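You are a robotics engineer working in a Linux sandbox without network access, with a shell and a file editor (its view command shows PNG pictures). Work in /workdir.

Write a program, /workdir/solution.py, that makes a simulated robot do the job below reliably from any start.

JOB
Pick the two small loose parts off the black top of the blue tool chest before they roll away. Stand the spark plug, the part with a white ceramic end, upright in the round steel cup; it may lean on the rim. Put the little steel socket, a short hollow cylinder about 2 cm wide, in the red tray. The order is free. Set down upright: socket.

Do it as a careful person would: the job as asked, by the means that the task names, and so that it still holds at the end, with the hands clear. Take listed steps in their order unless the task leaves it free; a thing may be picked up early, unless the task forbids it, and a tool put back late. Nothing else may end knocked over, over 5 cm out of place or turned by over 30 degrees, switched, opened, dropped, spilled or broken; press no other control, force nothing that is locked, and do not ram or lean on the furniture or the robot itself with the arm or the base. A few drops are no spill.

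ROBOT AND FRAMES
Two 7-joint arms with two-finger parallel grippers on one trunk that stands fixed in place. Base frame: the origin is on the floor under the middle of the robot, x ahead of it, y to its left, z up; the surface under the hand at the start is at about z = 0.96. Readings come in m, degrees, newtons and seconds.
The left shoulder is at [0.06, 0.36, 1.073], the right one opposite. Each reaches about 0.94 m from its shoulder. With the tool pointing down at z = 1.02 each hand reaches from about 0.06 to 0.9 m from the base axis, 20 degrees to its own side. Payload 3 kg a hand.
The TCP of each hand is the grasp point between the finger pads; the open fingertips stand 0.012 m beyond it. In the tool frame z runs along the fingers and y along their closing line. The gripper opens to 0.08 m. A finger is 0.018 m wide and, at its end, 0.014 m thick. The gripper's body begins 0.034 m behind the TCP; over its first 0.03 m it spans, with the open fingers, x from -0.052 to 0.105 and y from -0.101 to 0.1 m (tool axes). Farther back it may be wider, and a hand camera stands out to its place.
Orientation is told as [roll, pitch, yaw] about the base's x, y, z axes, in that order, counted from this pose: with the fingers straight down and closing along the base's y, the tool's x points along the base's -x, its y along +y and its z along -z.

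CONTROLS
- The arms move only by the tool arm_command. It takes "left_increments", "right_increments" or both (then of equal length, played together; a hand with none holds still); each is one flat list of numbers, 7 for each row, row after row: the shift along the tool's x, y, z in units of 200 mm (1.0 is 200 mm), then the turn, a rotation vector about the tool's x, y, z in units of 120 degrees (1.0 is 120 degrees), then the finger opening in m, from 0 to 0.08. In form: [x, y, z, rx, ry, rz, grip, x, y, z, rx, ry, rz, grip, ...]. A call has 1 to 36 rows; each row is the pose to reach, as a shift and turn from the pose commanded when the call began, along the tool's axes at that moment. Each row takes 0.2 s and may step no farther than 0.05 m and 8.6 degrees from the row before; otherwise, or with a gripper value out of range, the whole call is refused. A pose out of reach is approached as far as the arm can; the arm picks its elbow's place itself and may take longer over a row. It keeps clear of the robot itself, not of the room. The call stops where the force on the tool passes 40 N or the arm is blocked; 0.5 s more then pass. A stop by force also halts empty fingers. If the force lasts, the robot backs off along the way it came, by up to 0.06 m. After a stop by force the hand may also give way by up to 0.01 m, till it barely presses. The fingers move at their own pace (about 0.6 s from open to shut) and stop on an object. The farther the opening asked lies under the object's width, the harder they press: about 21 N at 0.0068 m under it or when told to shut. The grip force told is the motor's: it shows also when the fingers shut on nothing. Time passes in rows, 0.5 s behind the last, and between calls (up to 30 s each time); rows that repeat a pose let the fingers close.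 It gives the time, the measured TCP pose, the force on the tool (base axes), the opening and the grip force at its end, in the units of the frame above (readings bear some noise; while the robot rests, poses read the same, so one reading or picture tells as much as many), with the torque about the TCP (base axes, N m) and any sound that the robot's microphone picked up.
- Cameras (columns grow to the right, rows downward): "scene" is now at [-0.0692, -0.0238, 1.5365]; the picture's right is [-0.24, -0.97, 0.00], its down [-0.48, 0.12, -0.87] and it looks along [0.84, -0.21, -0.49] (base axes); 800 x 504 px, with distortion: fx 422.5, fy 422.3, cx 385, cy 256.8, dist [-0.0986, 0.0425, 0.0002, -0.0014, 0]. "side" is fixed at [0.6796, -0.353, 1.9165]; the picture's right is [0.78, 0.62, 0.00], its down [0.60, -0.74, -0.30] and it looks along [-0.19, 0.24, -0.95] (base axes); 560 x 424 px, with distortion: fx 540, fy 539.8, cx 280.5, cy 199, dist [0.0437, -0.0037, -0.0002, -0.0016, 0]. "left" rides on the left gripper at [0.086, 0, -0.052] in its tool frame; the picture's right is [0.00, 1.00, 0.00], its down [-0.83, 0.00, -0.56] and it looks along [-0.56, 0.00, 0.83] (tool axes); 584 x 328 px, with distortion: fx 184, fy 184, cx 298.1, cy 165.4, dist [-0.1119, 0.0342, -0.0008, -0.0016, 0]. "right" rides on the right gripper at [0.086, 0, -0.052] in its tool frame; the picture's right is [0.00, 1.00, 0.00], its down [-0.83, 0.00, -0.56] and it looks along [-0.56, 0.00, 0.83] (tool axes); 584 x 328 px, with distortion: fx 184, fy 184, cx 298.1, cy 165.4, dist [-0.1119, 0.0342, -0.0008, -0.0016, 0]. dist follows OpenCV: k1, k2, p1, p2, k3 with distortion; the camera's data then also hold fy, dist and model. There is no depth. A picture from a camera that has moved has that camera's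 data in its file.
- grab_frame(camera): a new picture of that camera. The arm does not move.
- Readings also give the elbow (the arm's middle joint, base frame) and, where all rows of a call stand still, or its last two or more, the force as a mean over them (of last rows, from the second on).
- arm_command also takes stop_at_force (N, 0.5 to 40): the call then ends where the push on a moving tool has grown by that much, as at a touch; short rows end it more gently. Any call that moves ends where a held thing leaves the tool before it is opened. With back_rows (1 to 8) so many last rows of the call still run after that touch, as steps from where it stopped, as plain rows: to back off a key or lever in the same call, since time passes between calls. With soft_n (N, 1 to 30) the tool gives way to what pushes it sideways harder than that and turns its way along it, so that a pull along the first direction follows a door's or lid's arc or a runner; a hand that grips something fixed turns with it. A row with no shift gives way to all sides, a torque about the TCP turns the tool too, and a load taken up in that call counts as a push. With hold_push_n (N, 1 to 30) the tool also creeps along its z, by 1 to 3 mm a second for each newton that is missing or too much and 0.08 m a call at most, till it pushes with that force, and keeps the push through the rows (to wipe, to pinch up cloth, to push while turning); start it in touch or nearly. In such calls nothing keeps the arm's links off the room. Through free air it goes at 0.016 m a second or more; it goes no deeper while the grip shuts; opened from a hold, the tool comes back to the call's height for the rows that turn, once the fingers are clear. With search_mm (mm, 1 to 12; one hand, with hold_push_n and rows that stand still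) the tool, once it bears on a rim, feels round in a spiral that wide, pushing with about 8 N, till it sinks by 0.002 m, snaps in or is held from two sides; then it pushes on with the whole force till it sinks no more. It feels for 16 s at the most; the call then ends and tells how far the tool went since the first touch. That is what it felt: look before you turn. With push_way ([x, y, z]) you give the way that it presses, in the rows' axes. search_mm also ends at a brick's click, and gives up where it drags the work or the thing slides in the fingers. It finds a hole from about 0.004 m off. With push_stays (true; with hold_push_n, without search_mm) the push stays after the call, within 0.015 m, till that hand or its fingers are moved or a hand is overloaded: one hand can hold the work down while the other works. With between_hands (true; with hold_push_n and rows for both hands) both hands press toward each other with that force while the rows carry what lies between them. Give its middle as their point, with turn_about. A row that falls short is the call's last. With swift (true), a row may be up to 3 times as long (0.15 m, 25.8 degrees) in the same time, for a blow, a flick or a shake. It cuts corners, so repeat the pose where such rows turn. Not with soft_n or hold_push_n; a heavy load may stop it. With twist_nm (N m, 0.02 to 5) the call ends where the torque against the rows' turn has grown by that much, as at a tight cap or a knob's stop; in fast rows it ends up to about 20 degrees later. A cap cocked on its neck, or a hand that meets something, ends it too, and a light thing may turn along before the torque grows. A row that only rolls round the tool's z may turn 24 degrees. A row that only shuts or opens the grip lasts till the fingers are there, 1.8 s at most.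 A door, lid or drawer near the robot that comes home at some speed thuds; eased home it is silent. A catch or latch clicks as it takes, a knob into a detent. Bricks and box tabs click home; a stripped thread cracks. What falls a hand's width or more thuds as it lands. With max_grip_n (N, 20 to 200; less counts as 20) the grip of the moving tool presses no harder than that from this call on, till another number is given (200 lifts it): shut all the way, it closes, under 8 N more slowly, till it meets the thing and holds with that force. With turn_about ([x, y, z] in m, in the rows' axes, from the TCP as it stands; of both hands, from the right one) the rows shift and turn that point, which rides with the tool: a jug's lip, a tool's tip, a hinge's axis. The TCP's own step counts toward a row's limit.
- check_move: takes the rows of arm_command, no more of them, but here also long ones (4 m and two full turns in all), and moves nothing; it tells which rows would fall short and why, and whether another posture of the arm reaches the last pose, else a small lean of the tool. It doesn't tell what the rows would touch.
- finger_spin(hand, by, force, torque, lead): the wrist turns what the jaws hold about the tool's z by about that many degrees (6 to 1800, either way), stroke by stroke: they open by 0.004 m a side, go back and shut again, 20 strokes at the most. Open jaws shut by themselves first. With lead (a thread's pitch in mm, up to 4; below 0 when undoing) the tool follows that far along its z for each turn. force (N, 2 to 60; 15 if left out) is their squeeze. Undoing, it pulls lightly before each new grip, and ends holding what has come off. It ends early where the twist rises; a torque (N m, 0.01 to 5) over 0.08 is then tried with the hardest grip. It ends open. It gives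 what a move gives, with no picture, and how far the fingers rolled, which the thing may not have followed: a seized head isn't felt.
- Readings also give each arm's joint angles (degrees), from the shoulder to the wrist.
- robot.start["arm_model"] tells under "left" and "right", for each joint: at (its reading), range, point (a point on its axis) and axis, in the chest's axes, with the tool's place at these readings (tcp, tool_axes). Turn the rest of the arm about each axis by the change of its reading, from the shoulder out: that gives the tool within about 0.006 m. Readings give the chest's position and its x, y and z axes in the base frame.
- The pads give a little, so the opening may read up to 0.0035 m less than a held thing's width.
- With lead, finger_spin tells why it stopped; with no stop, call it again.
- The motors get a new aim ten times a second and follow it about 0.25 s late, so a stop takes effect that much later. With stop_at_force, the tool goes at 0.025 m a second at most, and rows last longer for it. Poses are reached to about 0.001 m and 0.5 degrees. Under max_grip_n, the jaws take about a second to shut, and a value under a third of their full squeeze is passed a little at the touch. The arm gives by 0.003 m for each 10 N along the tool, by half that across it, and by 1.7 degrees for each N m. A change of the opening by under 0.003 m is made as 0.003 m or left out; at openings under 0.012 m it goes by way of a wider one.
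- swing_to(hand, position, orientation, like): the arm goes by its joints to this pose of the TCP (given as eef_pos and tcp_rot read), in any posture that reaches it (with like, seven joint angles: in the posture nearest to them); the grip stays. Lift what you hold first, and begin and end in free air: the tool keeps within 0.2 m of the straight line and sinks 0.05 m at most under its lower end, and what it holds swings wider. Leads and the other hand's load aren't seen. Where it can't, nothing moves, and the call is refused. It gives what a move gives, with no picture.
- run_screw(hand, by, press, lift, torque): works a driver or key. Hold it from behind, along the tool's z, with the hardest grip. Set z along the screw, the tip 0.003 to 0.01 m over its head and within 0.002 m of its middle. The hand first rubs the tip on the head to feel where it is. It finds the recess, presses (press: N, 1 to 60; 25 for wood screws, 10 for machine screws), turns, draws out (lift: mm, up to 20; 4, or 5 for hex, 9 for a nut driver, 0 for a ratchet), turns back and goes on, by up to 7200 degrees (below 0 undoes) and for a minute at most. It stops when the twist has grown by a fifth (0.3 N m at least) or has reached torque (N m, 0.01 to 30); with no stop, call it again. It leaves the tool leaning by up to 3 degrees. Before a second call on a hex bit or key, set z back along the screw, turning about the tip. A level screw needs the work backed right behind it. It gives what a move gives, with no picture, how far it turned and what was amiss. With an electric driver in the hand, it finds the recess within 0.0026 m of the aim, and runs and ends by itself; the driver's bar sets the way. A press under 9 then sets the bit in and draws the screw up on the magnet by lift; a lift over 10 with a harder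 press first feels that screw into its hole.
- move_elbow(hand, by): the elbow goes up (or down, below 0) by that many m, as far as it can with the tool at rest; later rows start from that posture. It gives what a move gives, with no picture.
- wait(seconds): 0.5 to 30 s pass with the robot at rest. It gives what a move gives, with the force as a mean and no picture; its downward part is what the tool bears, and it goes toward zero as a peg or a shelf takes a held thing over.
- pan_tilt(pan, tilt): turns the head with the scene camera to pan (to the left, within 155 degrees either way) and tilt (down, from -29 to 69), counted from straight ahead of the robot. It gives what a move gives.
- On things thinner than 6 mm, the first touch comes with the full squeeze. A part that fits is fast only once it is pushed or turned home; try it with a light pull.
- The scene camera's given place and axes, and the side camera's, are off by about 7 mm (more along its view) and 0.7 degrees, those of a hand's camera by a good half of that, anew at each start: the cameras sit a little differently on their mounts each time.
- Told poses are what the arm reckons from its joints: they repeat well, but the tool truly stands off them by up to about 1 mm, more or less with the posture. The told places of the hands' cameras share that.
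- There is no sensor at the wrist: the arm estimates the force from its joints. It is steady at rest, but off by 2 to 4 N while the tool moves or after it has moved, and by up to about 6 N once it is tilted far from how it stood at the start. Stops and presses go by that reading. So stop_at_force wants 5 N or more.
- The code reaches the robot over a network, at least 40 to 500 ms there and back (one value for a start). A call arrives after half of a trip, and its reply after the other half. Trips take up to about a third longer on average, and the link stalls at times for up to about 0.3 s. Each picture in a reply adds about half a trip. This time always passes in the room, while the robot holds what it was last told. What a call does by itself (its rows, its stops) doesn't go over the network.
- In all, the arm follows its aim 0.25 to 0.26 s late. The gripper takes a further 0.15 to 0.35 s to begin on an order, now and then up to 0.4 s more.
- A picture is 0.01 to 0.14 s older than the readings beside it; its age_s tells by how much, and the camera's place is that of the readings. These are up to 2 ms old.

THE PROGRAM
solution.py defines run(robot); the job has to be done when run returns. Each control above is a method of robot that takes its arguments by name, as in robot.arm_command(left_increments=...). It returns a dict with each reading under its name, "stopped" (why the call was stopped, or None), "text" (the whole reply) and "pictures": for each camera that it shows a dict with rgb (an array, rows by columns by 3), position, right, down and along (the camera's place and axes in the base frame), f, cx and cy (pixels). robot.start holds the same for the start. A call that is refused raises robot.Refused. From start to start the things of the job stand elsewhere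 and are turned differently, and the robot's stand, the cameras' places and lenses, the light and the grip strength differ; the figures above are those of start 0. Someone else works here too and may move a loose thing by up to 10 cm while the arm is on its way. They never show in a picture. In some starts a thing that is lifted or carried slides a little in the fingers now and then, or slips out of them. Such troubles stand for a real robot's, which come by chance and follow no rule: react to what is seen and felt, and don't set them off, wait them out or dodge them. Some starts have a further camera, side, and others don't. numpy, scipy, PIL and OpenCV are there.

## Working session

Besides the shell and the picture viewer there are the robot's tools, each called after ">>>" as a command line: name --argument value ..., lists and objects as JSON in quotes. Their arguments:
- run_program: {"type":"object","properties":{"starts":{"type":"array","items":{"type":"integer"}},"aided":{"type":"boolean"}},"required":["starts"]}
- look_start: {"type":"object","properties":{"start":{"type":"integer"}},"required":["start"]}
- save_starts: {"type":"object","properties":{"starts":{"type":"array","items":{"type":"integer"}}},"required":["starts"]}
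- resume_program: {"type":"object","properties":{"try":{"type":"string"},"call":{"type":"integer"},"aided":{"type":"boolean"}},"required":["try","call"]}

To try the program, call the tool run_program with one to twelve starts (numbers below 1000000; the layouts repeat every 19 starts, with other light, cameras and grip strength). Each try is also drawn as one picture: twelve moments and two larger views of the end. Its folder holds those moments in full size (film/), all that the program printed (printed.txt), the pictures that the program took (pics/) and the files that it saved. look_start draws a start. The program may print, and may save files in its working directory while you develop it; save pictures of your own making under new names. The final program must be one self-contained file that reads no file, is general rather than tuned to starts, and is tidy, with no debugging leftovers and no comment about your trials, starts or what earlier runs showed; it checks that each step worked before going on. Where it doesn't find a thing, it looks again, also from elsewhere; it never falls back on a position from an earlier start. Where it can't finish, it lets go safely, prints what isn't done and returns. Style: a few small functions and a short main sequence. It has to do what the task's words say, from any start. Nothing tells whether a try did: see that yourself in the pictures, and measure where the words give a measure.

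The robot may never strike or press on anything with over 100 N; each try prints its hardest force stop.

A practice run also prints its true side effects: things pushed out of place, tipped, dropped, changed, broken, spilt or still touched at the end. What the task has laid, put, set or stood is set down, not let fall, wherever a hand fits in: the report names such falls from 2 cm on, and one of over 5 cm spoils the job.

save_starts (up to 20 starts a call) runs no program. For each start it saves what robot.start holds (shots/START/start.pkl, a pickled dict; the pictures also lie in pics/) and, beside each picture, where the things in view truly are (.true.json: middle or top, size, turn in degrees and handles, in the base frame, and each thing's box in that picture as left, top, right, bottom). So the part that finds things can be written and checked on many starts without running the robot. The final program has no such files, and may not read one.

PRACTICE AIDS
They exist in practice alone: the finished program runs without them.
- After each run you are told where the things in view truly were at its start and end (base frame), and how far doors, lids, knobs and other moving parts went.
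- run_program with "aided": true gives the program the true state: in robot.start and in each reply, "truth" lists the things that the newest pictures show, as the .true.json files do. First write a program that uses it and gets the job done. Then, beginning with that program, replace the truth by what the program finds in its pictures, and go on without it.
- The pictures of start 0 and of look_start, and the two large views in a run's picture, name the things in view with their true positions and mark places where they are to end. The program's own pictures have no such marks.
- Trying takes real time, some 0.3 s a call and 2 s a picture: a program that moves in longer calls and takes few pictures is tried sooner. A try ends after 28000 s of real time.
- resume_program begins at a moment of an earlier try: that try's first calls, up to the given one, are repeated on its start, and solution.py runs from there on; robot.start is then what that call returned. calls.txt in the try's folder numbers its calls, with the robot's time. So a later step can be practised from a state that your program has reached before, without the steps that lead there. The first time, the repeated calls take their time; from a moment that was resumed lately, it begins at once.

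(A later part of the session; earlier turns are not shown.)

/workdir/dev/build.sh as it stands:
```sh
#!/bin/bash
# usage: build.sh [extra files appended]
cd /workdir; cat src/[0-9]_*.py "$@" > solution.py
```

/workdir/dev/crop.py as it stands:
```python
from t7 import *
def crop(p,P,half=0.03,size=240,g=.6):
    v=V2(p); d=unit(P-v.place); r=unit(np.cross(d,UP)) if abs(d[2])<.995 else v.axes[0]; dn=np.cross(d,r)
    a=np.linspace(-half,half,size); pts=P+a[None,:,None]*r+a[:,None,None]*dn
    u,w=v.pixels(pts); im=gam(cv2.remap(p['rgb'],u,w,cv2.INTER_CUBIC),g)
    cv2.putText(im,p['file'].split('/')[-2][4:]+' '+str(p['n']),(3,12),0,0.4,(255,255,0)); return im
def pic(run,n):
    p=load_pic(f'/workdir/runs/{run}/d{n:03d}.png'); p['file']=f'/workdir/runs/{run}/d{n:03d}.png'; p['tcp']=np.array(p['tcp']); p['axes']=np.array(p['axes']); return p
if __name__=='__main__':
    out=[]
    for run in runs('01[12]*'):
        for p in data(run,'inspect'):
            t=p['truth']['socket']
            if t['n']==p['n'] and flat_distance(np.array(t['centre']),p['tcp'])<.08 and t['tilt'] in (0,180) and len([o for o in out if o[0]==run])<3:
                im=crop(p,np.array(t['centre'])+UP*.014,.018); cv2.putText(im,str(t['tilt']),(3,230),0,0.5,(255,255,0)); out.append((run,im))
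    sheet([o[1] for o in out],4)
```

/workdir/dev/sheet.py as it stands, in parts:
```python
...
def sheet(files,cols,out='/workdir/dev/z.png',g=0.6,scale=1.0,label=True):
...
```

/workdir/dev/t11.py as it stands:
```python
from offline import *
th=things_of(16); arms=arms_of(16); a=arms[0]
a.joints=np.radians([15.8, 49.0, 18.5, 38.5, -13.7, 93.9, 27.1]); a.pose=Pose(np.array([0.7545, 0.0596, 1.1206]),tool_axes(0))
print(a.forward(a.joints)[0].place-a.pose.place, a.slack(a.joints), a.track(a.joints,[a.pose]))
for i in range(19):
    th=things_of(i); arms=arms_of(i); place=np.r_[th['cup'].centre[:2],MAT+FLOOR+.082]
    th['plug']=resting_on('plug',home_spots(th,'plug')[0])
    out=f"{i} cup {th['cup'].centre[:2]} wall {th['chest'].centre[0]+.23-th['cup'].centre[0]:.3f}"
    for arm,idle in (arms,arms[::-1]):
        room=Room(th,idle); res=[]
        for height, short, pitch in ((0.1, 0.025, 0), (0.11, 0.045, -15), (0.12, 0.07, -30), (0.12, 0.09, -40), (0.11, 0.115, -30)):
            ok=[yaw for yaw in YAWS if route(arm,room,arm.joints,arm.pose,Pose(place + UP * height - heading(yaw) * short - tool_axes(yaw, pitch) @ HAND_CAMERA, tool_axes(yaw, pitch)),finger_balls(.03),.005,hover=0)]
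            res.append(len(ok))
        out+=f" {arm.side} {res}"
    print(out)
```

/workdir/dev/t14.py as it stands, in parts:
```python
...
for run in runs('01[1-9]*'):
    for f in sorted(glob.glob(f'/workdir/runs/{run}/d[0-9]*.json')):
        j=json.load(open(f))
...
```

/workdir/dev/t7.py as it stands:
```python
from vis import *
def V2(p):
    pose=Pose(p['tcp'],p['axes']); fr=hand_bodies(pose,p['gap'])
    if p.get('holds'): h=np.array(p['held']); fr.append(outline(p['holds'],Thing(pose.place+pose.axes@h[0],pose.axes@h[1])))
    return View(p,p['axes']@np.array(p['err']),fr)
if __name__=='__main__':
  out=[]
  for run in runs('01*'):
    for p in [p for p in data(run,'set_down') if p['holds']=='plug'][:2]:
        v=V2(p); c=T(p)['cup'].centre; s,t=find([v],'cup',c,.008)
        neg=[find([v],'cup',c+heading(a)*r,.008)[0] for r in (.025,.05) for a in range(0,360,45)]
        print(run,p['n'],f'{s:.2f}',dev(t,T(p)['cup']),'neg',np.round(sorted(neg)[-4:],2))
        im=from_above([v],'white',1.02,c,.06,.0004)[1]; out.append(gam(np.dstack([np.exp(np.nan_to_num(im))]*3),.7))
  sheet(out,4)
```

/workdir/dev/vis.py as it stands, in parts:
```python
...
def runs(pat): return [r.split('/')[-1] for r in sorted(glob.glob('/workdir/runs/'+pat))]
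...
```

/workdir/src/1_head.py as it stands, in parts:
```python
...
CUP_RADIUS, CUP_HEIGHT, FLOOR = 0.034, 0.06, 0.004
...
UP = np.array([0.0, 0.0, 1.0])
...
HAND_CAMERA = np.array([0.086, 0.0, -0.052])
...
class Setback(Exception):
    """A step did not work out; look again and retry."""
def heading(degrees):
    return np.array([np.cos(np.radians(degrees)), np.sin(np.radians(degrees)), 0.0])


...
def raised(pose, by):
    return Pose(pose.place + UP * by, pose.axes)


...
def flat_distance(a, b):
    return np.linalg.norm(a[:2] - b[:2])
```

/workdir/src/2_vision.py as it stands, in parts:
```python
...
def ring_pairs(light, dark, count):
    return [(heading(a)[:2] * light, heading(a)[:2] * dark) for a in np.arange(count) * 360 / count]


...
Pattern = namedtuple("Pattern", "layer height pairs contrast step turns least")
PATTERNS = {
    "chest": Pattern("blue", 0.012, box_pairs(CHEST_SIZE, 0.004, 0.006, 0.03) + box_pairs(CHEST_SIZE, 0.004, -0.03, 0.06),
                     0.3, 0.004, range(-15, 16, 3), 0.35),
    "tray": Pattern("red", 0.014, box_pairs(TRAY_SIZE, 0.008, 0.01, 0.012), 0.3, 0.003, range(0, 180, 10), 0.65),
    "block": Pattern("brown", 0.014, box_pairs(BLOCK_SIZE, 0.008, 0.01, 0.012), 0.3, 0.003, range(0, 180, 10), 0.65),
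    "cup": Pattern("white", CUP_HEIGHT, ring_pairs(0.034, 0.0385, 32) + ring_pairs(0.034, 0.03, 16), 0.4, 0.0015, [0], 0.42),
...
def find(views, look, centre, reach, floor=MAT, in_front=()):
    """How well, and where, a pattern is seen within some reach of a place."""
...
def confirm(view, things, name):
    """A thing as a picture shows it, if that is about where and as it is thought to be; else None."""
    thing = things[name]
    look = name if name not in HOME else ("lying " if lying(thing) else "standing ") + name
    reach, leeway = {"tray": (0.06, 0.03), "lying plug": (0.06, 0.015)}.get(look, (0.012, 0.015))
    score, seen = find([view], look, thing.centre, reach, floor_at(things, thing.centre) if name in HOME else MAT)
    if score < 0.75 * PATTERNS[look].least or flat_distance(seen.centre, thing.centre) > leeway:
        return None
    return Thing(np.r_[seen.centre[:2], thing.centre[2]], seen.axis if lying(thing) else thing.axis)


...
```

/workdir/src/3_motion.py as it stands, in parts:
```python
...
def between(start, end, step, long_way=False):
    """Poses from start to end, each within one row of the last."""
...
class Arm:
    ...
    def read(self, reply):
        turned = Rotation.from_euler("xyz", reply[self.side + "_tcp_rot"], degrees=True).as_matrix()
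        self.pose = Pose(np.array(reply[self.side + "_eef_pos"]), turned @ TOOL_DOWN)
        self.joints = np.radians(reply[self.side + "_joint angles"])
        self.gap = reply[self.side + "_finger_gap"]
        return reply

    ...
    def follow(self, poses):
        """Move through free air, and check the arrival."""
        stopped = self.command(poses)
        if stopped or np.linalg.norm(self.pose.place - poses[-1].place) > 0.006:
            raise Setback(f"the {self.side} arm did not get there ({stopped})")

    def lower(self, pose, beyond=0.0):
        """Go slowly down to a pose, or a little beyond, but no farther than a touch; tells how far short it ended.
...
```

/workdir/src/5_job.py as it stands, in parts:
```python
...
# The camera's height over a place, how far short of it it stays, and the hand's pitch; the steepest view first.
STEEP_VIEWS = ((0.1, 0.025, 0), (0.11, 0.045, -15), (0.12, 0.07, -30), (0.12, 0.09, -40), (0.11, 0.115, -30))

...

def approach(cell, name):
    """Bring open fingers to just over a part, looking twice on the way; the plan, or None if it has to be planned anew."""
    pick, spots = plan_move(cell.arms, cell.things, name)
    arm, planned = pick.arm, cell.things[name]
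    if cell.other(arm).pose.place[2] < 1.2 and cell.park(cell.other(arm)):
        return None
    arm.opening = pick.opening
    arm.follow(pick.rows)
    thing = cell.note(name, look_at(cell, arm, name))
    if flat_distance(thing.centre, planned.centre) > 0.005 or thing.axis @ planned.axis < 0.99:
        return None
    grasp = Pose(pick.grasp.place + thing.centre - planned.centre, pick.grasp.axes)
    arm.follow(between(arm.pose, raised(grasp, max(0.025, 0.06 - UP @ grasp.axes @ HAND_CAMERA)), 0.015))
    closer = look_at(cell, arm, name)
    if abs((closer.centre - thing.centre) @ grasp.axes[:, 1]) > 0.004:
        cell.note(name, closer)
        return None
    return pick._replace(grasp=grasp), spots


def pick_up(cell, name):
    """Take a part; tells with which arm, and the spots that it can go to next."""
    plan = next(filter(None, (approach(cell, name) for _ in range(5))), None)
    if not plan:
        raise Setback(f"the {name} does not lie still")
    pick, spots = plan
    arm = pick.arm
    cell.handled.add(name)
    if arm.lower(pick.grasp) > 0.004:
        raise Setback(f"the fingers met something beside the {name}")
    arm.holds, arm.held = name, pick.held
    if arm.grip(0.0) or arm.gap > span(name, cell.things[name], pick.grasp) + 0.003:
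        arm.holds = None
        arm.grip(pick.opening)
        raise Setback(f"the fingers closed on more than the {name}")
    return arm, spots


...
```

```bash
cd /workdir/runs && for r in 43 54 46 45 47; do echo "== $r"; cut -c1-210 021_start$r/log.txt | grep -v "^  [0-9]* held"; done; grep -h cup 021_start43/find.txt 021_start54/find.txt
```

```text
== 43
20 37.2 survey socket [0.763, -0.204, 0.974] [0.0, 0.0, 1.0] true [0.763, -0.204, 0.974] tilt 0; plug [0.719, -0.3, 0.969] [1.0, 0.0, 0.0] true [0.719, -0.3, 0.969] tilt 90; cpu 3.8
20 37.2 plan_move socket right at [0.763, -0.204, 0.981] open 0.042 yaw 0 tilt 0 to [0.703, 0.057, 0.964] [0.0, 0.0, 1.0] cpu 0.0
26 49.4 pick_up  cpu 0.1
31 63.0 set_down  cpu 0.1
  hole 0.89 tilt 0
34 71.2 inspect socket [0.704, 0.056, 0.978] [0.0, 0.0, 1.0] true [0.705, 0.057, 0.978] tilt 0; cpu 0.2
34 71.2 plan_move plug right at [0.731, -0.3, 0.973] open 0.041 yaw 0 tilt 0 to [0.716, -0.301, 0.96] [0.7, 0.7, 0.0] cpu 5.8
40 87.3 pick_up  cpu 6.0
44 100.0 set_down  cpu 0.0
47 107.0 inspect plug [0.713, -0.304, 0.969] [0.7, 0.7, 0.0] true [0.714, -0.303, 0.969] tilt 90; cpu 0.1
47 107.0 plan_move plug right at [0.732, -0.285, 0.976] open 0.042 yaw 45 tilt 30 to [0.881, -0.178, 0.964] [0.0, 0.0, 1.0] cpu 0.2
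53 117.5 pick_up  cpu 0.4
55 123.5 set_down RAISED Setback('the cup is not where it was')
71 155.2 survey socket [0.705, 0.055, 0.978] [0.0, 0.0, 1.0] true [0.705, 0.057, 0.978] tilt 0; plug [0.714, -0.303, 0.969] [0.7, 0.7, 0.0] true [0.5, -0.361, 1.258] tilt 60; cpu 2.2
76 171.8 set_down  cpu 0.2
79 180.0 inspect plug [0.881, -0.178, 1.005] [0.0, 0.0, 1.0] true [0.879, -0.178, 1.005] tilt 0; cpu 0.5
  hole 0.88 tilt 0
82 190.0 inspect socket [0.706, 0.055, 0.978] [0.0, 0.0, 1.0] true [0.705, 0.057, 0.978] tilt 0; cpu 0.1
85 200.1 inspect plug [0.881, -0.177, 1.005] [0.0, 0.0, 1.0] true [0.879, -0.178, 1.005] tilt 0; cpu 0.5
== 54
18 38.1 survey socket [0.555, -0.142, 0.974] [0.0, 0.0, 1.0] true [0.556, -0.141, 0.974] tilt 0; plug [0.718, -0.3, 0.969] [1.0, 0.0, 0.0] true [0.719, -0.3, 0.969] tilt 90; cpu 3.6
18 38.1 plan_move socket right at [0.555, -0.142, 0.981] open 0.042 yaw 0 tilt 0 to [0.684, 0.07, 0.964] [0.0, 0.0, 1.0] cpu 0.0
24 50.6 pick_up  cpu 0.1
25 53.2 set_down RAISED Setback('the socket is not in the fingers')
43 91.9 survey socket [0.574, -0.06, 0.969] [0.9, -0.3, -0.0] true [0.574, -0.063, 0.968] tilt 90; plug [0.717, -0.3, 0.969] [1.0, 0.0, 0.0] true [0.719, -0.3, 0.969] tilt 90; cpu 3.1
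43 91.9 plan_move plug right at [0.729, -0.3, 0.973] open 0.041 yaw 0 tilt 0 to [0.715, -0.301, 0.96] [0.7, 0.7, 0.0] cpu 5.9
49 110.5 pick_up  cpu 6.1
53 123.5 set_down  cpu 0.0
56 130.8 inspect plug [0.711, -0.305, 0.969] [0.7, 0.7, 0.0] true [0.713, -0.303, 0.969] tilt 90; cpu 0.1
56 130.8 plan_move plug right at [0.73, -0.285, 0.976] open 0.042 yaw 45 tilt 30 to [0.887, -0.195, 0.964] [0.0, 0.0, 1.0] cpu 0.3
62 142.4 pick_up  cpu 0.4
67 159.3 set_down  cpu 0.3
70 167.7 inspect plug [0.893, -0.195, 1.005] [0.0, 0.0, 1.0] true [0.888, -0.195, 1.005] tilt 0; cpu 0.2
  step 0.07
73 177.2 inspect socket [0.573, -0.064, 0.969] [-0.9, 0.3, 0.0] true [0.574, -0.063, 0.968] tilt 90; cpu 0.1
73 177.2 plan_move socket right at [0.569, -0.062, 0.976] open 0.043 yaw 160 tilt 35 to [0.684, 0.069, 0.964] [0.0, 0.0, 1.0] cpu 0.2
79 191.1 pick_up  cpu 0.3
84 207.9 set_down  cpu 0.2
  hole 0.92 tilt 0
87 217.3 inspect socket [0.678, 0.069, 0.978] [0.0, 0.0, 1.0] true [0.678, 0.071, 0.978] tilt 0; cpu 0.2
90 227.4 inspect RAISED Setback('the cup is not where it was')
108 262.8 survey socket [0.678, 0.071, 0.978] [0.0, 0.0, 1.0] true [0.678, 0.071, 0.978] tilt 0; plug [0.884, -0.197, 1.005] [0.0, 0.0, 1.0] true [0.888, -0.195, 1.005] tilt 0; cpu 3.3
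  hole 0.86 tilt 0
111 274.3 inspect socket [0.679, 0.071, 0.978] [0.0, 0.0, 1.0] true [0.678, 0.071, 0.978] tilt 0; cpu 0.1
114 284.7 inspect plug [0.89, -0.195, 1.005] [0.0, 0.0, 1.0] true [0.888, -0.195, 1.005] tilt 0; cpu 0.3
  hole 0.81 tilt 0
117 294.8 inspect socket [0.68, 0.071, 0.978] [0.0, 0.0, 1.0] true [0.678, 0.071, 0.978] tilt 0; cpu 0.1
== 46
21 35.9 survey socket [0.52, -0.116, 0.974] [0.0, 0.0, 1.0] true [0.519, -0.117, 0.974] tilt 0; plug [0.619, -0.299, 0.969] [1.0, 0.0, 0.0] true [0.619, -0.3, 0.969] tilt 90; cpu 3.9
21 35.9 plan_move socket right at [0.52, -0.116, 0.981] open 0.043 yaw -15 tilt 0 to [0.698, 0.048, 0.964] [0.0, 0.0, 1.0] cpu 0.0
27 47.3 pick_up RAISED Setback('the fingers met something beside the socket')
47 82.8 survey socket [0.52, -0.116, 0.974] [0.0, 0.0, 1.0] true [0.519, -0.117, 0.974] tilt 0; plug [0.618, -0.299, 0.969] [1.0, 0.0, 0.0] true [0.619, -0.3, 0.969] tilt 90; cpu 3.4
47 82.8 plan_move plug right at [0.645, -0.299, 0.976] open 0.041 yaw 0 tilt 30 to [0.485, -0.207, 0.964] [0.0, 0.0, 1.0] cpu 0.2
53 94.1 pick_up  cpu 0.3
58 108.9 set_down  cpu 0.2
62 118.1 inspect plug [0.487, -0.21, 1.005] [0.0, 0.0, 1.0] true [0.484, -0.21, 1.005] tilt 0; cpu 0.1
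  hole 0.88 tilt 0
65 125.9 inspect socket [0.52, -0.116, 0.974] [0.0, 0.0, 1.0] true [0.519, -0.117, 0.974] tilt 0; cpu 0.1
65 125.9 plan_move socket right at [0.52, -0.116, 0.981] open 0.042 yaw 30 tilt 0 to [0.698, 0.048, 0.964] [0.0, 0.0, 1.0] cpu 0.1
71 135.8 pick_up  cpu 0.2
76 148.6 set_down  cpu 0.1
  hole 0.77 tilt 0
79 156.4 inspect socket [0.698, 0.049, 0.978] [0.0, 0.0, 1.0] true [0.698, 0.048, 0.978] tilt 0; cpu 0.2
82 163.0 inspect plug [0.487, -0.209, 1.005] [0.0, 0.0, 1.0] true [0.484, -0.21, 1.005] tilt 0; cpu 0.1
== 45
21 36.9 survey socket [0.64, -0.288, 0.974] [0.0, 0.0, 1.0] true [0.64, -0.288, 0.974] tilt 0; plug [0.668, -0.35, 0.969] [1.0, 0.0, 0.0] true [0.669, -0.35, 0.969] tilt 90; cpu 3.7
21 36.9 plan_move socket right at [0.64, -0.288, 0.981] open 0.042 yaw 45 tilt 20 to [0.591, -0.045, 0.964] [0.0, 0.0, 1.0] cpu 0.1
27 48.6 pick_up  cpu 0.2
32 61.7 set_down  cpu 0.1
  hole 0.80 tilt 0
35 68.0 inspect socket [0.593, -0.045, 0.978] [0.0, 0.0, 1.0] true [0.592, -0.045, 0.978] tilt 0; cpu 0.1
35 68.0 plan_move plug right at [0.695, -0.349, 0.976] open 0.041 yaw 1 tilt 30 to [0.647, -0.22, 0.964] [0.0, 0.0, 1.0] cpu 0.4
41 78.2 pick_up  cpu 0.6
46 93.4 set_down  cpu 0.5
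49 101.3 inspect plug [0.647, -0.221, 1.005] [0.0, 0.0, 1.0] true [0.646, -0.221, 1.005] tilt 0; cpu 0.1
  hole 0.92 tilt 0
52 110.3 inspect socket [0.592, -0.044, 0.978] [0.0, 0.0, 1.0] true [0.592, -0.045, 0.978] tilt 0; cpu 0.1
== 47
20 41.3 survey socket [0.746, -0.018, 0.974] [0.0, 0.0, 1.0] true [0.747, -0.019, 0.974] tilt 0; plug [0.668, -0.3, 0.969] [1.0, 0.0, 0.0] true [0.669, -0.3, 0.969] tilt 90; cpu 3.8
20 41.3 plan_move socket right at [0.746, -0.018, 0.981] open 0.042 yaw 0 tilt 0 to [0.538, 0.147, 0.964] [0.0, 0.0, 1.0] cpu 0.1
22 48.4 pick_up RAISED Setback('the socket is not where it was')
42 91.1 survey socket [0.703, 0.052, 0.974] [0.0, 0.0, 1.0] true [0.703, 0.052, 0.974] tilt 0; plug [0.668, -0.3, 0.969] [1.0, 0.0, 0.0] true [0.669, -0.3, 0.969] tilt 90; cpu 3.4
42 91.1 plan_move plug right at [0.695, -0.3, 0.976] open 0.041 yaw 0 tilt 30 to [0.545, -0.159, 0.964] [0.0, 0.0, 1.0] cpu 0.2
48 104.0 pick_up  cpu 0.3
53 120.7 set_down  cpu 0.2
56 129.4 inspect plug [0.552, -0.155, 1.005] [0.0, 0.0, 1.0] true [0.549, -0.156, 1.005] tilt 0; cpu 0.1
56 129.4 plan_move socket left at [0.703, 0.052, 0.981] open 0.042 yaw 0 tilt 0 to [0.538, 0.148, 0.964] [0.0, 0.0, 1.0] cpu 0.0
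62 141.3 pick_up  cpu 0.1
63 142.6 set_down RAISED Setback('the socket is not in the fingers')
83 185.6 survey socket [0.73, 0.069, 0.969] [0.7, -0.7, -0.0] true [0.731, 0.07, 0.969] tilt 90; plug [0.548, -0.155, 1.005] [0.0, 0.0, 1.0] true [0.549, -0.156, 1.005] tilt 0; cpu 3.6
  step 3.20
86 197.8 inspect socket [0.73, 0.069, 0.969] [0.7, -0.7, -0.0] true [0.731, 0.07, 0.969] tilt 90; cpu 0.2
86 197.8 plan_move socket left at [0.73, 0.069, 0.973] open 0.043 yaw -48 tilt 0 to [0.705, 0.059, 0.96] [0.0, -1.0, 0.0] cpu 4.9
92 214.8 pick_up  cpu 5.0
96 227.9 set_down  cpu 0.0
  step 2.51
99 237.4 inspect socket [0.701, 0.06, 0.969] [0.0, -1.0, -0.0] true [0.701, 0.059, 0.969] tilt 90; cpu 0.1
99 237.4 plan_move socket left at [0.701, 0.055, 0.976] open 0.043 yaw -88 tilt 35 to [0.538, 0.147, 0.964] [0.0, 0.0, 1.0] cpu 0.3
105 250.3 pick_up  cpu 0.4
110 265.4 set_down  cpu 0.3
  hole 0.97 tilt 0
113 274.6 inspect socket [0.536, 0.154, 0.978] [0.0, 0.0, 1.0] true [0.536, 0.154, 0.978] tilt 0; cpu 0.1
116 282.7 inspect plug [0.551, -0.155, 1.005] [0.0, 0.0, 1.0] true [0.549, -0.156, 1.005] tilt 0; cpu 0.1
  hole 0.97 tilt 0
119 291.3 inspect socket [0.537, 0.154, 0.978] [0.0, 0.0, 1.0] true [0.536, 0.154, 0.978] tilt 0; cpu 0.1
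20 8v cup r0.33 0.73 [0.881, -0.178] 0 ('err', [-1.0, -0.0], 'tilt', 0)
71 6v cup r0.33 0.74 [0.881, -0.178] 0 ('err', [-0.8, -0.2], 'tilt', 0)
18 7v cup r0.33 0.71 [0.886, -0.196] 0 ('err', [-1.7, -0.8], 'tilt', 0)
43 7v cup r0.33 0.72 [0.887, -0.195] 0 ('err', [-1.4, -0.3], 'tilt', 0)
108 7v cup r0.33 0.72 [0.887, -0.196] 0 ('err', [-1.4, -0.6], 'tilt', 0)
```

```bash
cd /workdir/runs && sed -n 20,32p 021_start46/spy.txt | cut -c1-260; sed -n 1,14p 021_start46/find.txt; echo; sed -n 20,34p 021_start45/spy.txt | cut -c1-240
```

```text
20 grab_frame right
21 35.9 arm_command right 16 [0.4504, -0.3896, 1.2795] [-0.1, -0.3, 0.1] [-0.5, -0.4, 0.4] [-4.7, -28.5, 0.3, 116.5, 0.1, 91.7, -4.6] 0.08  
22 42.0 arm_command right 16 [0.5195, -0.1161, 1.055] [-0.1, 0.1, -15.1] [-1.8, -1.3, 0.2] [2.9, -4.0, 24.7, 125.2, 2.0, 58.5, 41.6] 0.043  
23 grab_frame right
24 43.6 arm_command right 4 [0.5198, -0.117, 1.0058] [-0.1, 0.1, -15.1] [-0.9, -1.9, 0.6] [3.1, -0.2, 24.8, 128.9, 0.1, 51.4, 42.8] 0.043  
25 grab_frame right
26 46.2 arm_command right 9 [0.5212, -0.1166, 0.986] [-0.2, 0.1, -15.1] [-0.8, 0.3, -1.1] [3.2, 1.9, 24.7, 129.8, -1.1, 48.7, 43.8] 0.043 stopped in row 9 (right hand): the force on the tool changed by as much as was asked; the  
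27 47.3 arm_command right 2 [0.5211, -0.1167, 0.9861] [-0.1, 0.1, -15.1] [-0.7, 0.1, 0.8] [3.2, 1.8, 24.7, 129.9, -1.0, 48.6, 43.7] 0.043 stopped in row 2 (right hand): the force on the tool changed by as much as was asked; the  
28 51.7 arm_command right 19 [0.4491, -0.3913, 1.2788] [0.1, -0.2, 0.3] [-1.5, 0.0, 0.1] [-3.8, -28.7, -0.6, 116.7, -0.2, 91.7, -4.6] 0.043  
29 52.9 arm_command left 3 [0.4494, 0.3894, 1.2797] [-0.2, -0.2, 0.1] [0.9, 0.4, -0.7] [-6.9, -28.6, 1.8, 116.5, 1.0, 92.0, -5.2] 0.08  
30 56.7 arm_command left 16 [0.4563, 0.0603, 1.1188] [0.2, 0.2, -0.2] [0.1, -0.4, 0.8] [4.4, -12.3, 30.5, 123.2, 6.6, 67.9, 31.6] 0.08  
31 grab_frame left
32 59.3 arm_command left 8 [0.5777, 0.0608, 1.12] [0.2, 0.2, -0.2] [-1.1, -0.4, -0.1] [2.6, 8.1, 29.1, 102.1, -4.3, 71.1, 32.7] 0.08  
0 4v chest r0.30 0.86 [0.619, -0.099] -0 
21 8v chest r0.03 0.93 [0.617, -0.1] -0 
21 8v tray r0.33 0.95 [0.698, 0.048] 8 ('err', [3.8, -1.6], 'tilt', 0)
21 8v block r0.33 0.91 [0.76, -0.069] 90 ('err', [2.1, 0.5], 'tilt', 0)
21 8v cup r0.33 0.86 [0.435, -0.149] 0 ('err', [0.9, 1.3], 'tilt', 0)
21 8v lying plug r0.33 0.89 [0.619, -0.299] 1 ('err', [-0.2, 0.9], 'tilt', 90)
21 8v lying socket r0.33 0.55 [0.418, 0.207] 17 ('err', [-101.0, 323.9], 'tilt', 0)
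21 8v standing socket r0.33 0.96 [0.52, -0.116] 0 ('err', [1.2, 1.0], 'tilt', 0)
23 1v standing socket r0.01 0.98 [0.52, -0.117] 0 ('err', [0.9, 0.4], 'tilt', 0)
25 1v standing socket r0.01 0.98 [0.52, -0.116] 0 ('err', [1.0, 0.6], 'tilt', 0)
47 8v chest r0.03 0.93 [0.617, -0.1] -0 
47 8v tray r0.33 0.95 [0.698, 0.048] 8 ('err', [4.1, -1.8], 'tilt', 0)
47 8v block r0.33 0.90 [0.761, -0.07] 91 ('err', [2.5, 0.4], 'tilt', 0)
47 8v cup r0.33 0.91 [0.485, -0.207] 0 ('err', [0.3, 1.4], 'tilt', 0)

20 grab_frame right
21 36.9 arm_command right 17 [0.4498, -0.3896, 1.2785] [-0.2, -0.3, -0.2] [-0.9, 1.1, -2.3] [-6.0, -28.6, 1.3, 116.7, 0.5, 91.7, -4.7] 0.08  
22 42.4 arm_command right 14 [0.6386, -0.2871, 1.0557] [0.2, -19.9, 45.3] [-1.8, 1.2, -1.9] [6.2, 0.5, -1.3, 124.9, 19.9, 41.0, -54.0] 0.042  
23 grab_frame right
24 43.7 arm_command right 3 [0.6392, -0.2874, 1.0218] [0.3, -19.9, 44.7] [-0.3, 0.5, -0.5] [6.3, 3.3, -1.0, 126.8, 21.7, 36.5, -55.6] 0.042  
25 grab_frame right
26 47.2 arm_command right 14 [0.6394, -0.2886, 0.9808] [-0.2, -20.0, 44.9] [-2.4, -0.4, -0.7] [6.1, 7.0, -0.4, 128.7, 24.8, 30.7, -59.0] 0.042  
27 48.6 arm_command right 2 [0.6395, -0.2887, 0.9819] [-0.3, -20.1, 44.9] [-0.8, -1.1, -0.9] [6.1, 6.9, -0.4, 128.7, 24.7, 30.8, -58.9] 0.0186  
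28 52.4 arm_command right 15 [0.5907, -0.0446, 1.0601] [-0.1, -20.0, 0.1] [-1.4, 0.2, -0.4] [21.0, 5.2, 11.7, 119.0, -18.2, 40.2, 44.8] 0.0186  
29 grab_frame right
30 58.7 arm_command right 28 [0.5909, -0.0447, 0.9858] [0.1, -20.2, 0.0] [-1.0, 1.4, -3.5] [21.6, 11.3, 10.2, 122.7, -24.3, 30.9, 50.5] 0.0186 stopped in row 28 (right hand): the force on the tool changed by as much as was asked; the 
31 60.1 arm_command right 2 [0.5908, -0.0447, 0.9858] [0.1, -20.2, 0.0] [-1.2, 1.5, -3.6] [21.6, 11.3, 10.2, 122.7, -24.3, 30.8, 50.5] 0.0286  
32 61.7 arm_command right 5 [0.5912, -0.0449, 1.0602] [-0.1, -19.7, 0.2] [-2.8, 0.1, -2.9] [20.9, 5.4, 11.7, 118.7, -17.8, 40.6, 44.3] 0.0286  
33 63.5 arm_command right 6 [0.6523, -0.0444, 1.0399] [0.2, 0.0, -0.2] [-2.1, 1.1, 0.1] [17.8, 23.4, 12.1, 91.7, -5.1, 65.3, 31.3] 0.0286  
34 grab_frame right
```

```bash
cd /workdir/dev && python -c "
import json
for n in (20,23,25,31): 
    try: t=json.load(open(f'../runs/021_start46/d{n:03d}.json'))['truth']['cup']; print(n,t['centre'],t['n'])
    except Exception as e: print(n,e)"; cat > t16.py <<'E'
from crop import *
import pickle,os
def collect():
    rec=[]
    for run in runs('0[12][0-9]*'):
        for f in sorted(glob.glob(f'/workdir/runs/{run}/d[0-9]*.json')):
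            j=json.load(open(f))
            if 'err' not in j or j['tag'] not in('set_down','inspect') or 'cup' not in j['truth']: continue
            c=np.array(j['truth']['cup']['centre'])
            if flat_distance(np.array(j['tcp']),c)>.075 or (j['tag']=='set_down' and j['holds']!='plug'): continue
            if j['tag']=='inspect' and flat_distance(np.array(j['truth']['plug']['centre']),c)>.03: continue
            rec.append((run,j['n'],j['tag']))
    return rec
if __name__=='__main__':
    rec=collect(); pickle.dump(rec,open('cupconf.pkl','wb')); res=[]
    for r in rec:
        p=pic(*r[:2]); v=V2(p); c=np.array(p['truth']['cup']['centre']); s,t=find([v],'cup',c,.012)
        res.append((s,r,p,(t.centre-c)[:2]*1e3))
    res.sort(key=lambda x:x[0]); print(len(res),[round(x[0],2) for x in res])
    out=[]
    for s,r,p,e in res[:12]:
        im=crop(p,np.r_[p['truth']['cup']['centre'][:2],1.02],.055,240); cv2.putText(im,f'{s:.2f} {e.round()}',(3,235),0,.45,(0,255,0)); out.append(im)
    sheet(out,4)
E
OMP_NUM_THREADS=1 python t16.py
```

```text
20 [0.434, -0.15, 0.99] 20
23 [0.485, -0.208, 0.99] 23
25 [0.485, -0.208, 0.99] 25
31 [0.485, -0.208, 0.99] 31
77 [0.27, 0.29, 0.33, 0.33, 0.35, 0.35, 0.36, 0.37, 0.37, 0.37, 0.37, 0.37, 0.37, 0.37, 0.37, 0.38, 0.38, 0.39, 0.39, 0.4, 0.45, 0.5, 0.5, 0.51, 0.53, 0.58, 0.58, 0.58, 0.59, 0.59, 0.6, 0.62, 0.62, 0.64, 0.64, 0.64, 0.65, 0.66, 0.66, 0.66, 0.67, 0.7, 0.7, 0.85, 0.86, 0.88, 0.89, 0.9, 0.9, 0.9, 0.91, 0.91, 0.91, 0.91, 0.91, 0.91, 0.91, 0.92, 0.92, 0.92, 0.92, 0.92, 0.92, 0.92, 0.92, 0.92, 0.92, 0.92, 0.93, 0.93, 0.93, 0.93, 0.93, 0.93, 0.93, 0.94, 0.94]
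```

View /workdir/dev/z.png

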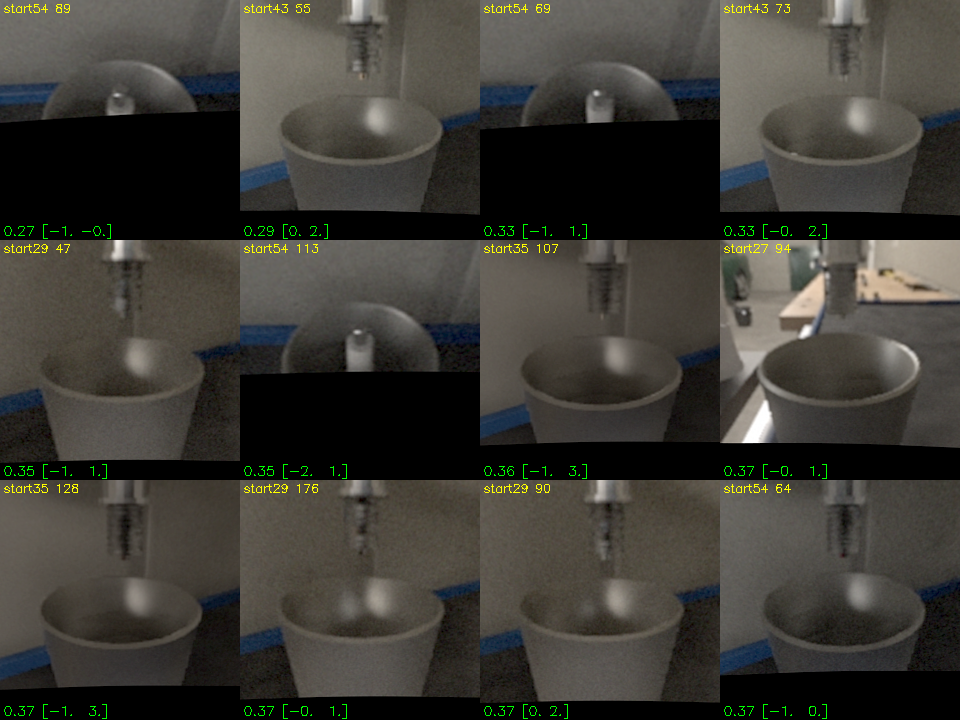

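```bash
cd /workdir/dev && cat > t17.py <<'E'
from crop import *
import pickle
rec=[r for r in pickle.load(open('cupconf.pkl','rb')) if r[2]=='set_down']
V=[(V2(p:=pic(*r[:2])),np.array(p['truth']['cup']['centre'])) for r in rec]
def P(pairs,c): return Pattern('white',CUP_HEIGHT,pairs,c,.0015,[0],.42)
cands={'now':PATTERNS['cup'],
 'c.2':P(ring_pairs(0.034, 0.0385, 32) + ring_pairs(0.034, 0.03, 16),.2),
 'c.1':P(ring_pairs(0.034, 0.0385, 32) + ring_pairs(0.034, 0.03, 16),.1),
 'even c.2':P(ring_pairs(0.034, 0.0385, 32) + ring_pairs(0.034, 0.03, 32),.2),
 'even c.1':P(ring_pairs(0.034, 0.0385, 32) + ring_pairs(0.034, 0.03, 32),.1),
 'narrow c.1':P(ring_pairs(0.034, 0.037, 32) + ring_pairs(0.034, 0.031, 32),.1),
 }
print(len(V))
for k,pat in cands.items():
    PATTERNS['x']=pat
    pos=np.array([find([v],'x',c,.012)[0] for v,c in V])
    neg=np.array([find([v],'x',c+heading(a+17*i)*r,.012)[0] for i,(v,c) in enumerate(V) for r in (.04,.06,.09) for a in range(0,360,90)])
    print(k,'pos',np.sort(pos)[:6].round(2),'neg',np.sort(neg)[-6:].round(2),np.quantile(neg,[.5,.9,.97]).round(2))
E
OMP_NUM_THREADS=1 python t17.py
```

```text
38
now pos [0.29 0.33 0.35 0.36 0.37 0.37] neg [0.26 0.26 0.27 0.28 0.28 0.29] [0.12 0.19 0.23]
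c.2 pos [0.31 0.34 0.38 0.39 0.4  0.41] neg [0.34 0.35 0.37 0.39 0.4  0.4 ] [0.17 0.26 0.31]
c.1 pos [0.3  0.34 0.34 0.36 0.4  0.44] neg [0.43 0.43 0.44 0.45 0.49 0.49] [0.22 0.34 0.38]
even c.2 pos [0.32 0.36 0.36 0.38 0.39 0.4 ] neg [0.31 0.31 0.32 0.33 0.34 0.35] [0.16 0.23 0.28]
even c.1 pos [0.32 0.33 0.35 0.36 0.4  0.42] neg [0.38 0.38 0.41 0.42 0.42 0.44] [0.2  0.3  0.36]
narrow c.1 pos [0.33 0.33 0.37 0.37 0.38 0.39] neg [0.34 0.36 0.36 0.37 0.39 0.39] [0.18 0.26 0.31]
```

```bash
cd /workdir && python - <<'E'
p='src/2_vision.py'; s=open(p).read()
s=s.replace('''    reach, leeway = {"tray": (0.06, 0.03), "lying plug": (0.06, 0.015)}.get(look, (0.012, 0.015))
''','''    reach = 0.06 if look in ("tray", "lying plug") else 0.012
    leeway = 0.03 if look == "tray" else 0.015
    least = PATTERNS[look].least * (0.62 if look == "cup" else 0.75)  # The cup is as grey as the wall behind it.
''')
s=s.replace("if score < 0.75 * PATTERNS[look].least or","if score < least or")
open(p,'w').write(s)
p='src/5_job.py'; s=open(p).read()
s=s.replace("((0.1, 0.025, 0), (0.11, 0.045, -15), (0.12, 0.07, -30), (0.12, 0.09, -40), (0.11, 0.115, -30))","((0.1, 0.025, 0), (0.11, 0.055, -15), (0.11, 0.09, -25), (0.11, 0.115, -30), (0.1, 0.14, -35))")
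s=s.replace('''    arm.follow(between(arm.pose, raised(grasp, max(0.025, 0.06 - UP @ grasp.axes @ HAND_CAMERA)), 0.015))
''','''    reach_down(arm, name, raised(grasp, max(0.025, 0.06 - UP @ grasp.axes @ HAND_CAMERA)))
''')
s=s.replace('''    if arm.lower(pick.grasp) > 0.004:
        raise Setback(f"the fingers met something beside the {name}")
''','''    reach_down(arm, name, pick.grasp)
''')
s=s.replace('''def approach(cell, name):''','''def reach_down(arm, name, pose):
    if arm.lower(pose) > 0.004:
        raise Setback(f"the hand met something beside the {name}")


def approach(cell, name):''')
open(p,'w').write(s)
E
cd dev; sed -i 's/for height, short, pitch in ((0.1, 0.025, 0).*/for height, short, pitch in ((0.1, 0.025, 0), (0.11, 0.055, -15), (0.11, 0.09, -25), (0.11, 0.115, -30), (0.1, 0.14, -35)):/; s/for i in range(19):/for i in (5,16,10,14):/' t11.py; OMP_NUM_THREADS=1 python t11.py | tail -4
python - <<'E'
import json,glob
for r in ('021_start45',):
    last=None
    for f in sorted(glob.glob(f'/workdir/runs/{r}/d[0-9]*.json')):
        t=json.load(open(f))['truth']['tray']
        if t['centre']!=last: print(f[-9:],t['centre'],t['yaw']); last=t['centre']
E
```

```text
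5 cup [ 0.882 -0.178] wall 0.067 left [0, 0, 0, 0, 0] right [0, 0, 0, 6, 6]
16 cup [ 0.888 -0.195] wall 0.061 left [0, 0, 0, 0, 0] right [0, 0, 0, 5, 6]
10 cup [ 0.809 -0.188] wall 0.090 left [0, 0, 0, 0, 0] right [7, 3, 7, 9, 9]
14 cup [ 0.815 -0.23 ] wall 0.084 left [0, 0, 0, 0, 0] right [6, 1, 7, 9, 9]
d005.json [0.589, -0.042, 0.971] -86.0
d034.json [0.59, -0.041, 0.971] -86.0
```

```bash
cd /workdir && dev/build.sh dev/spy.py
```

```text
(no output)
```

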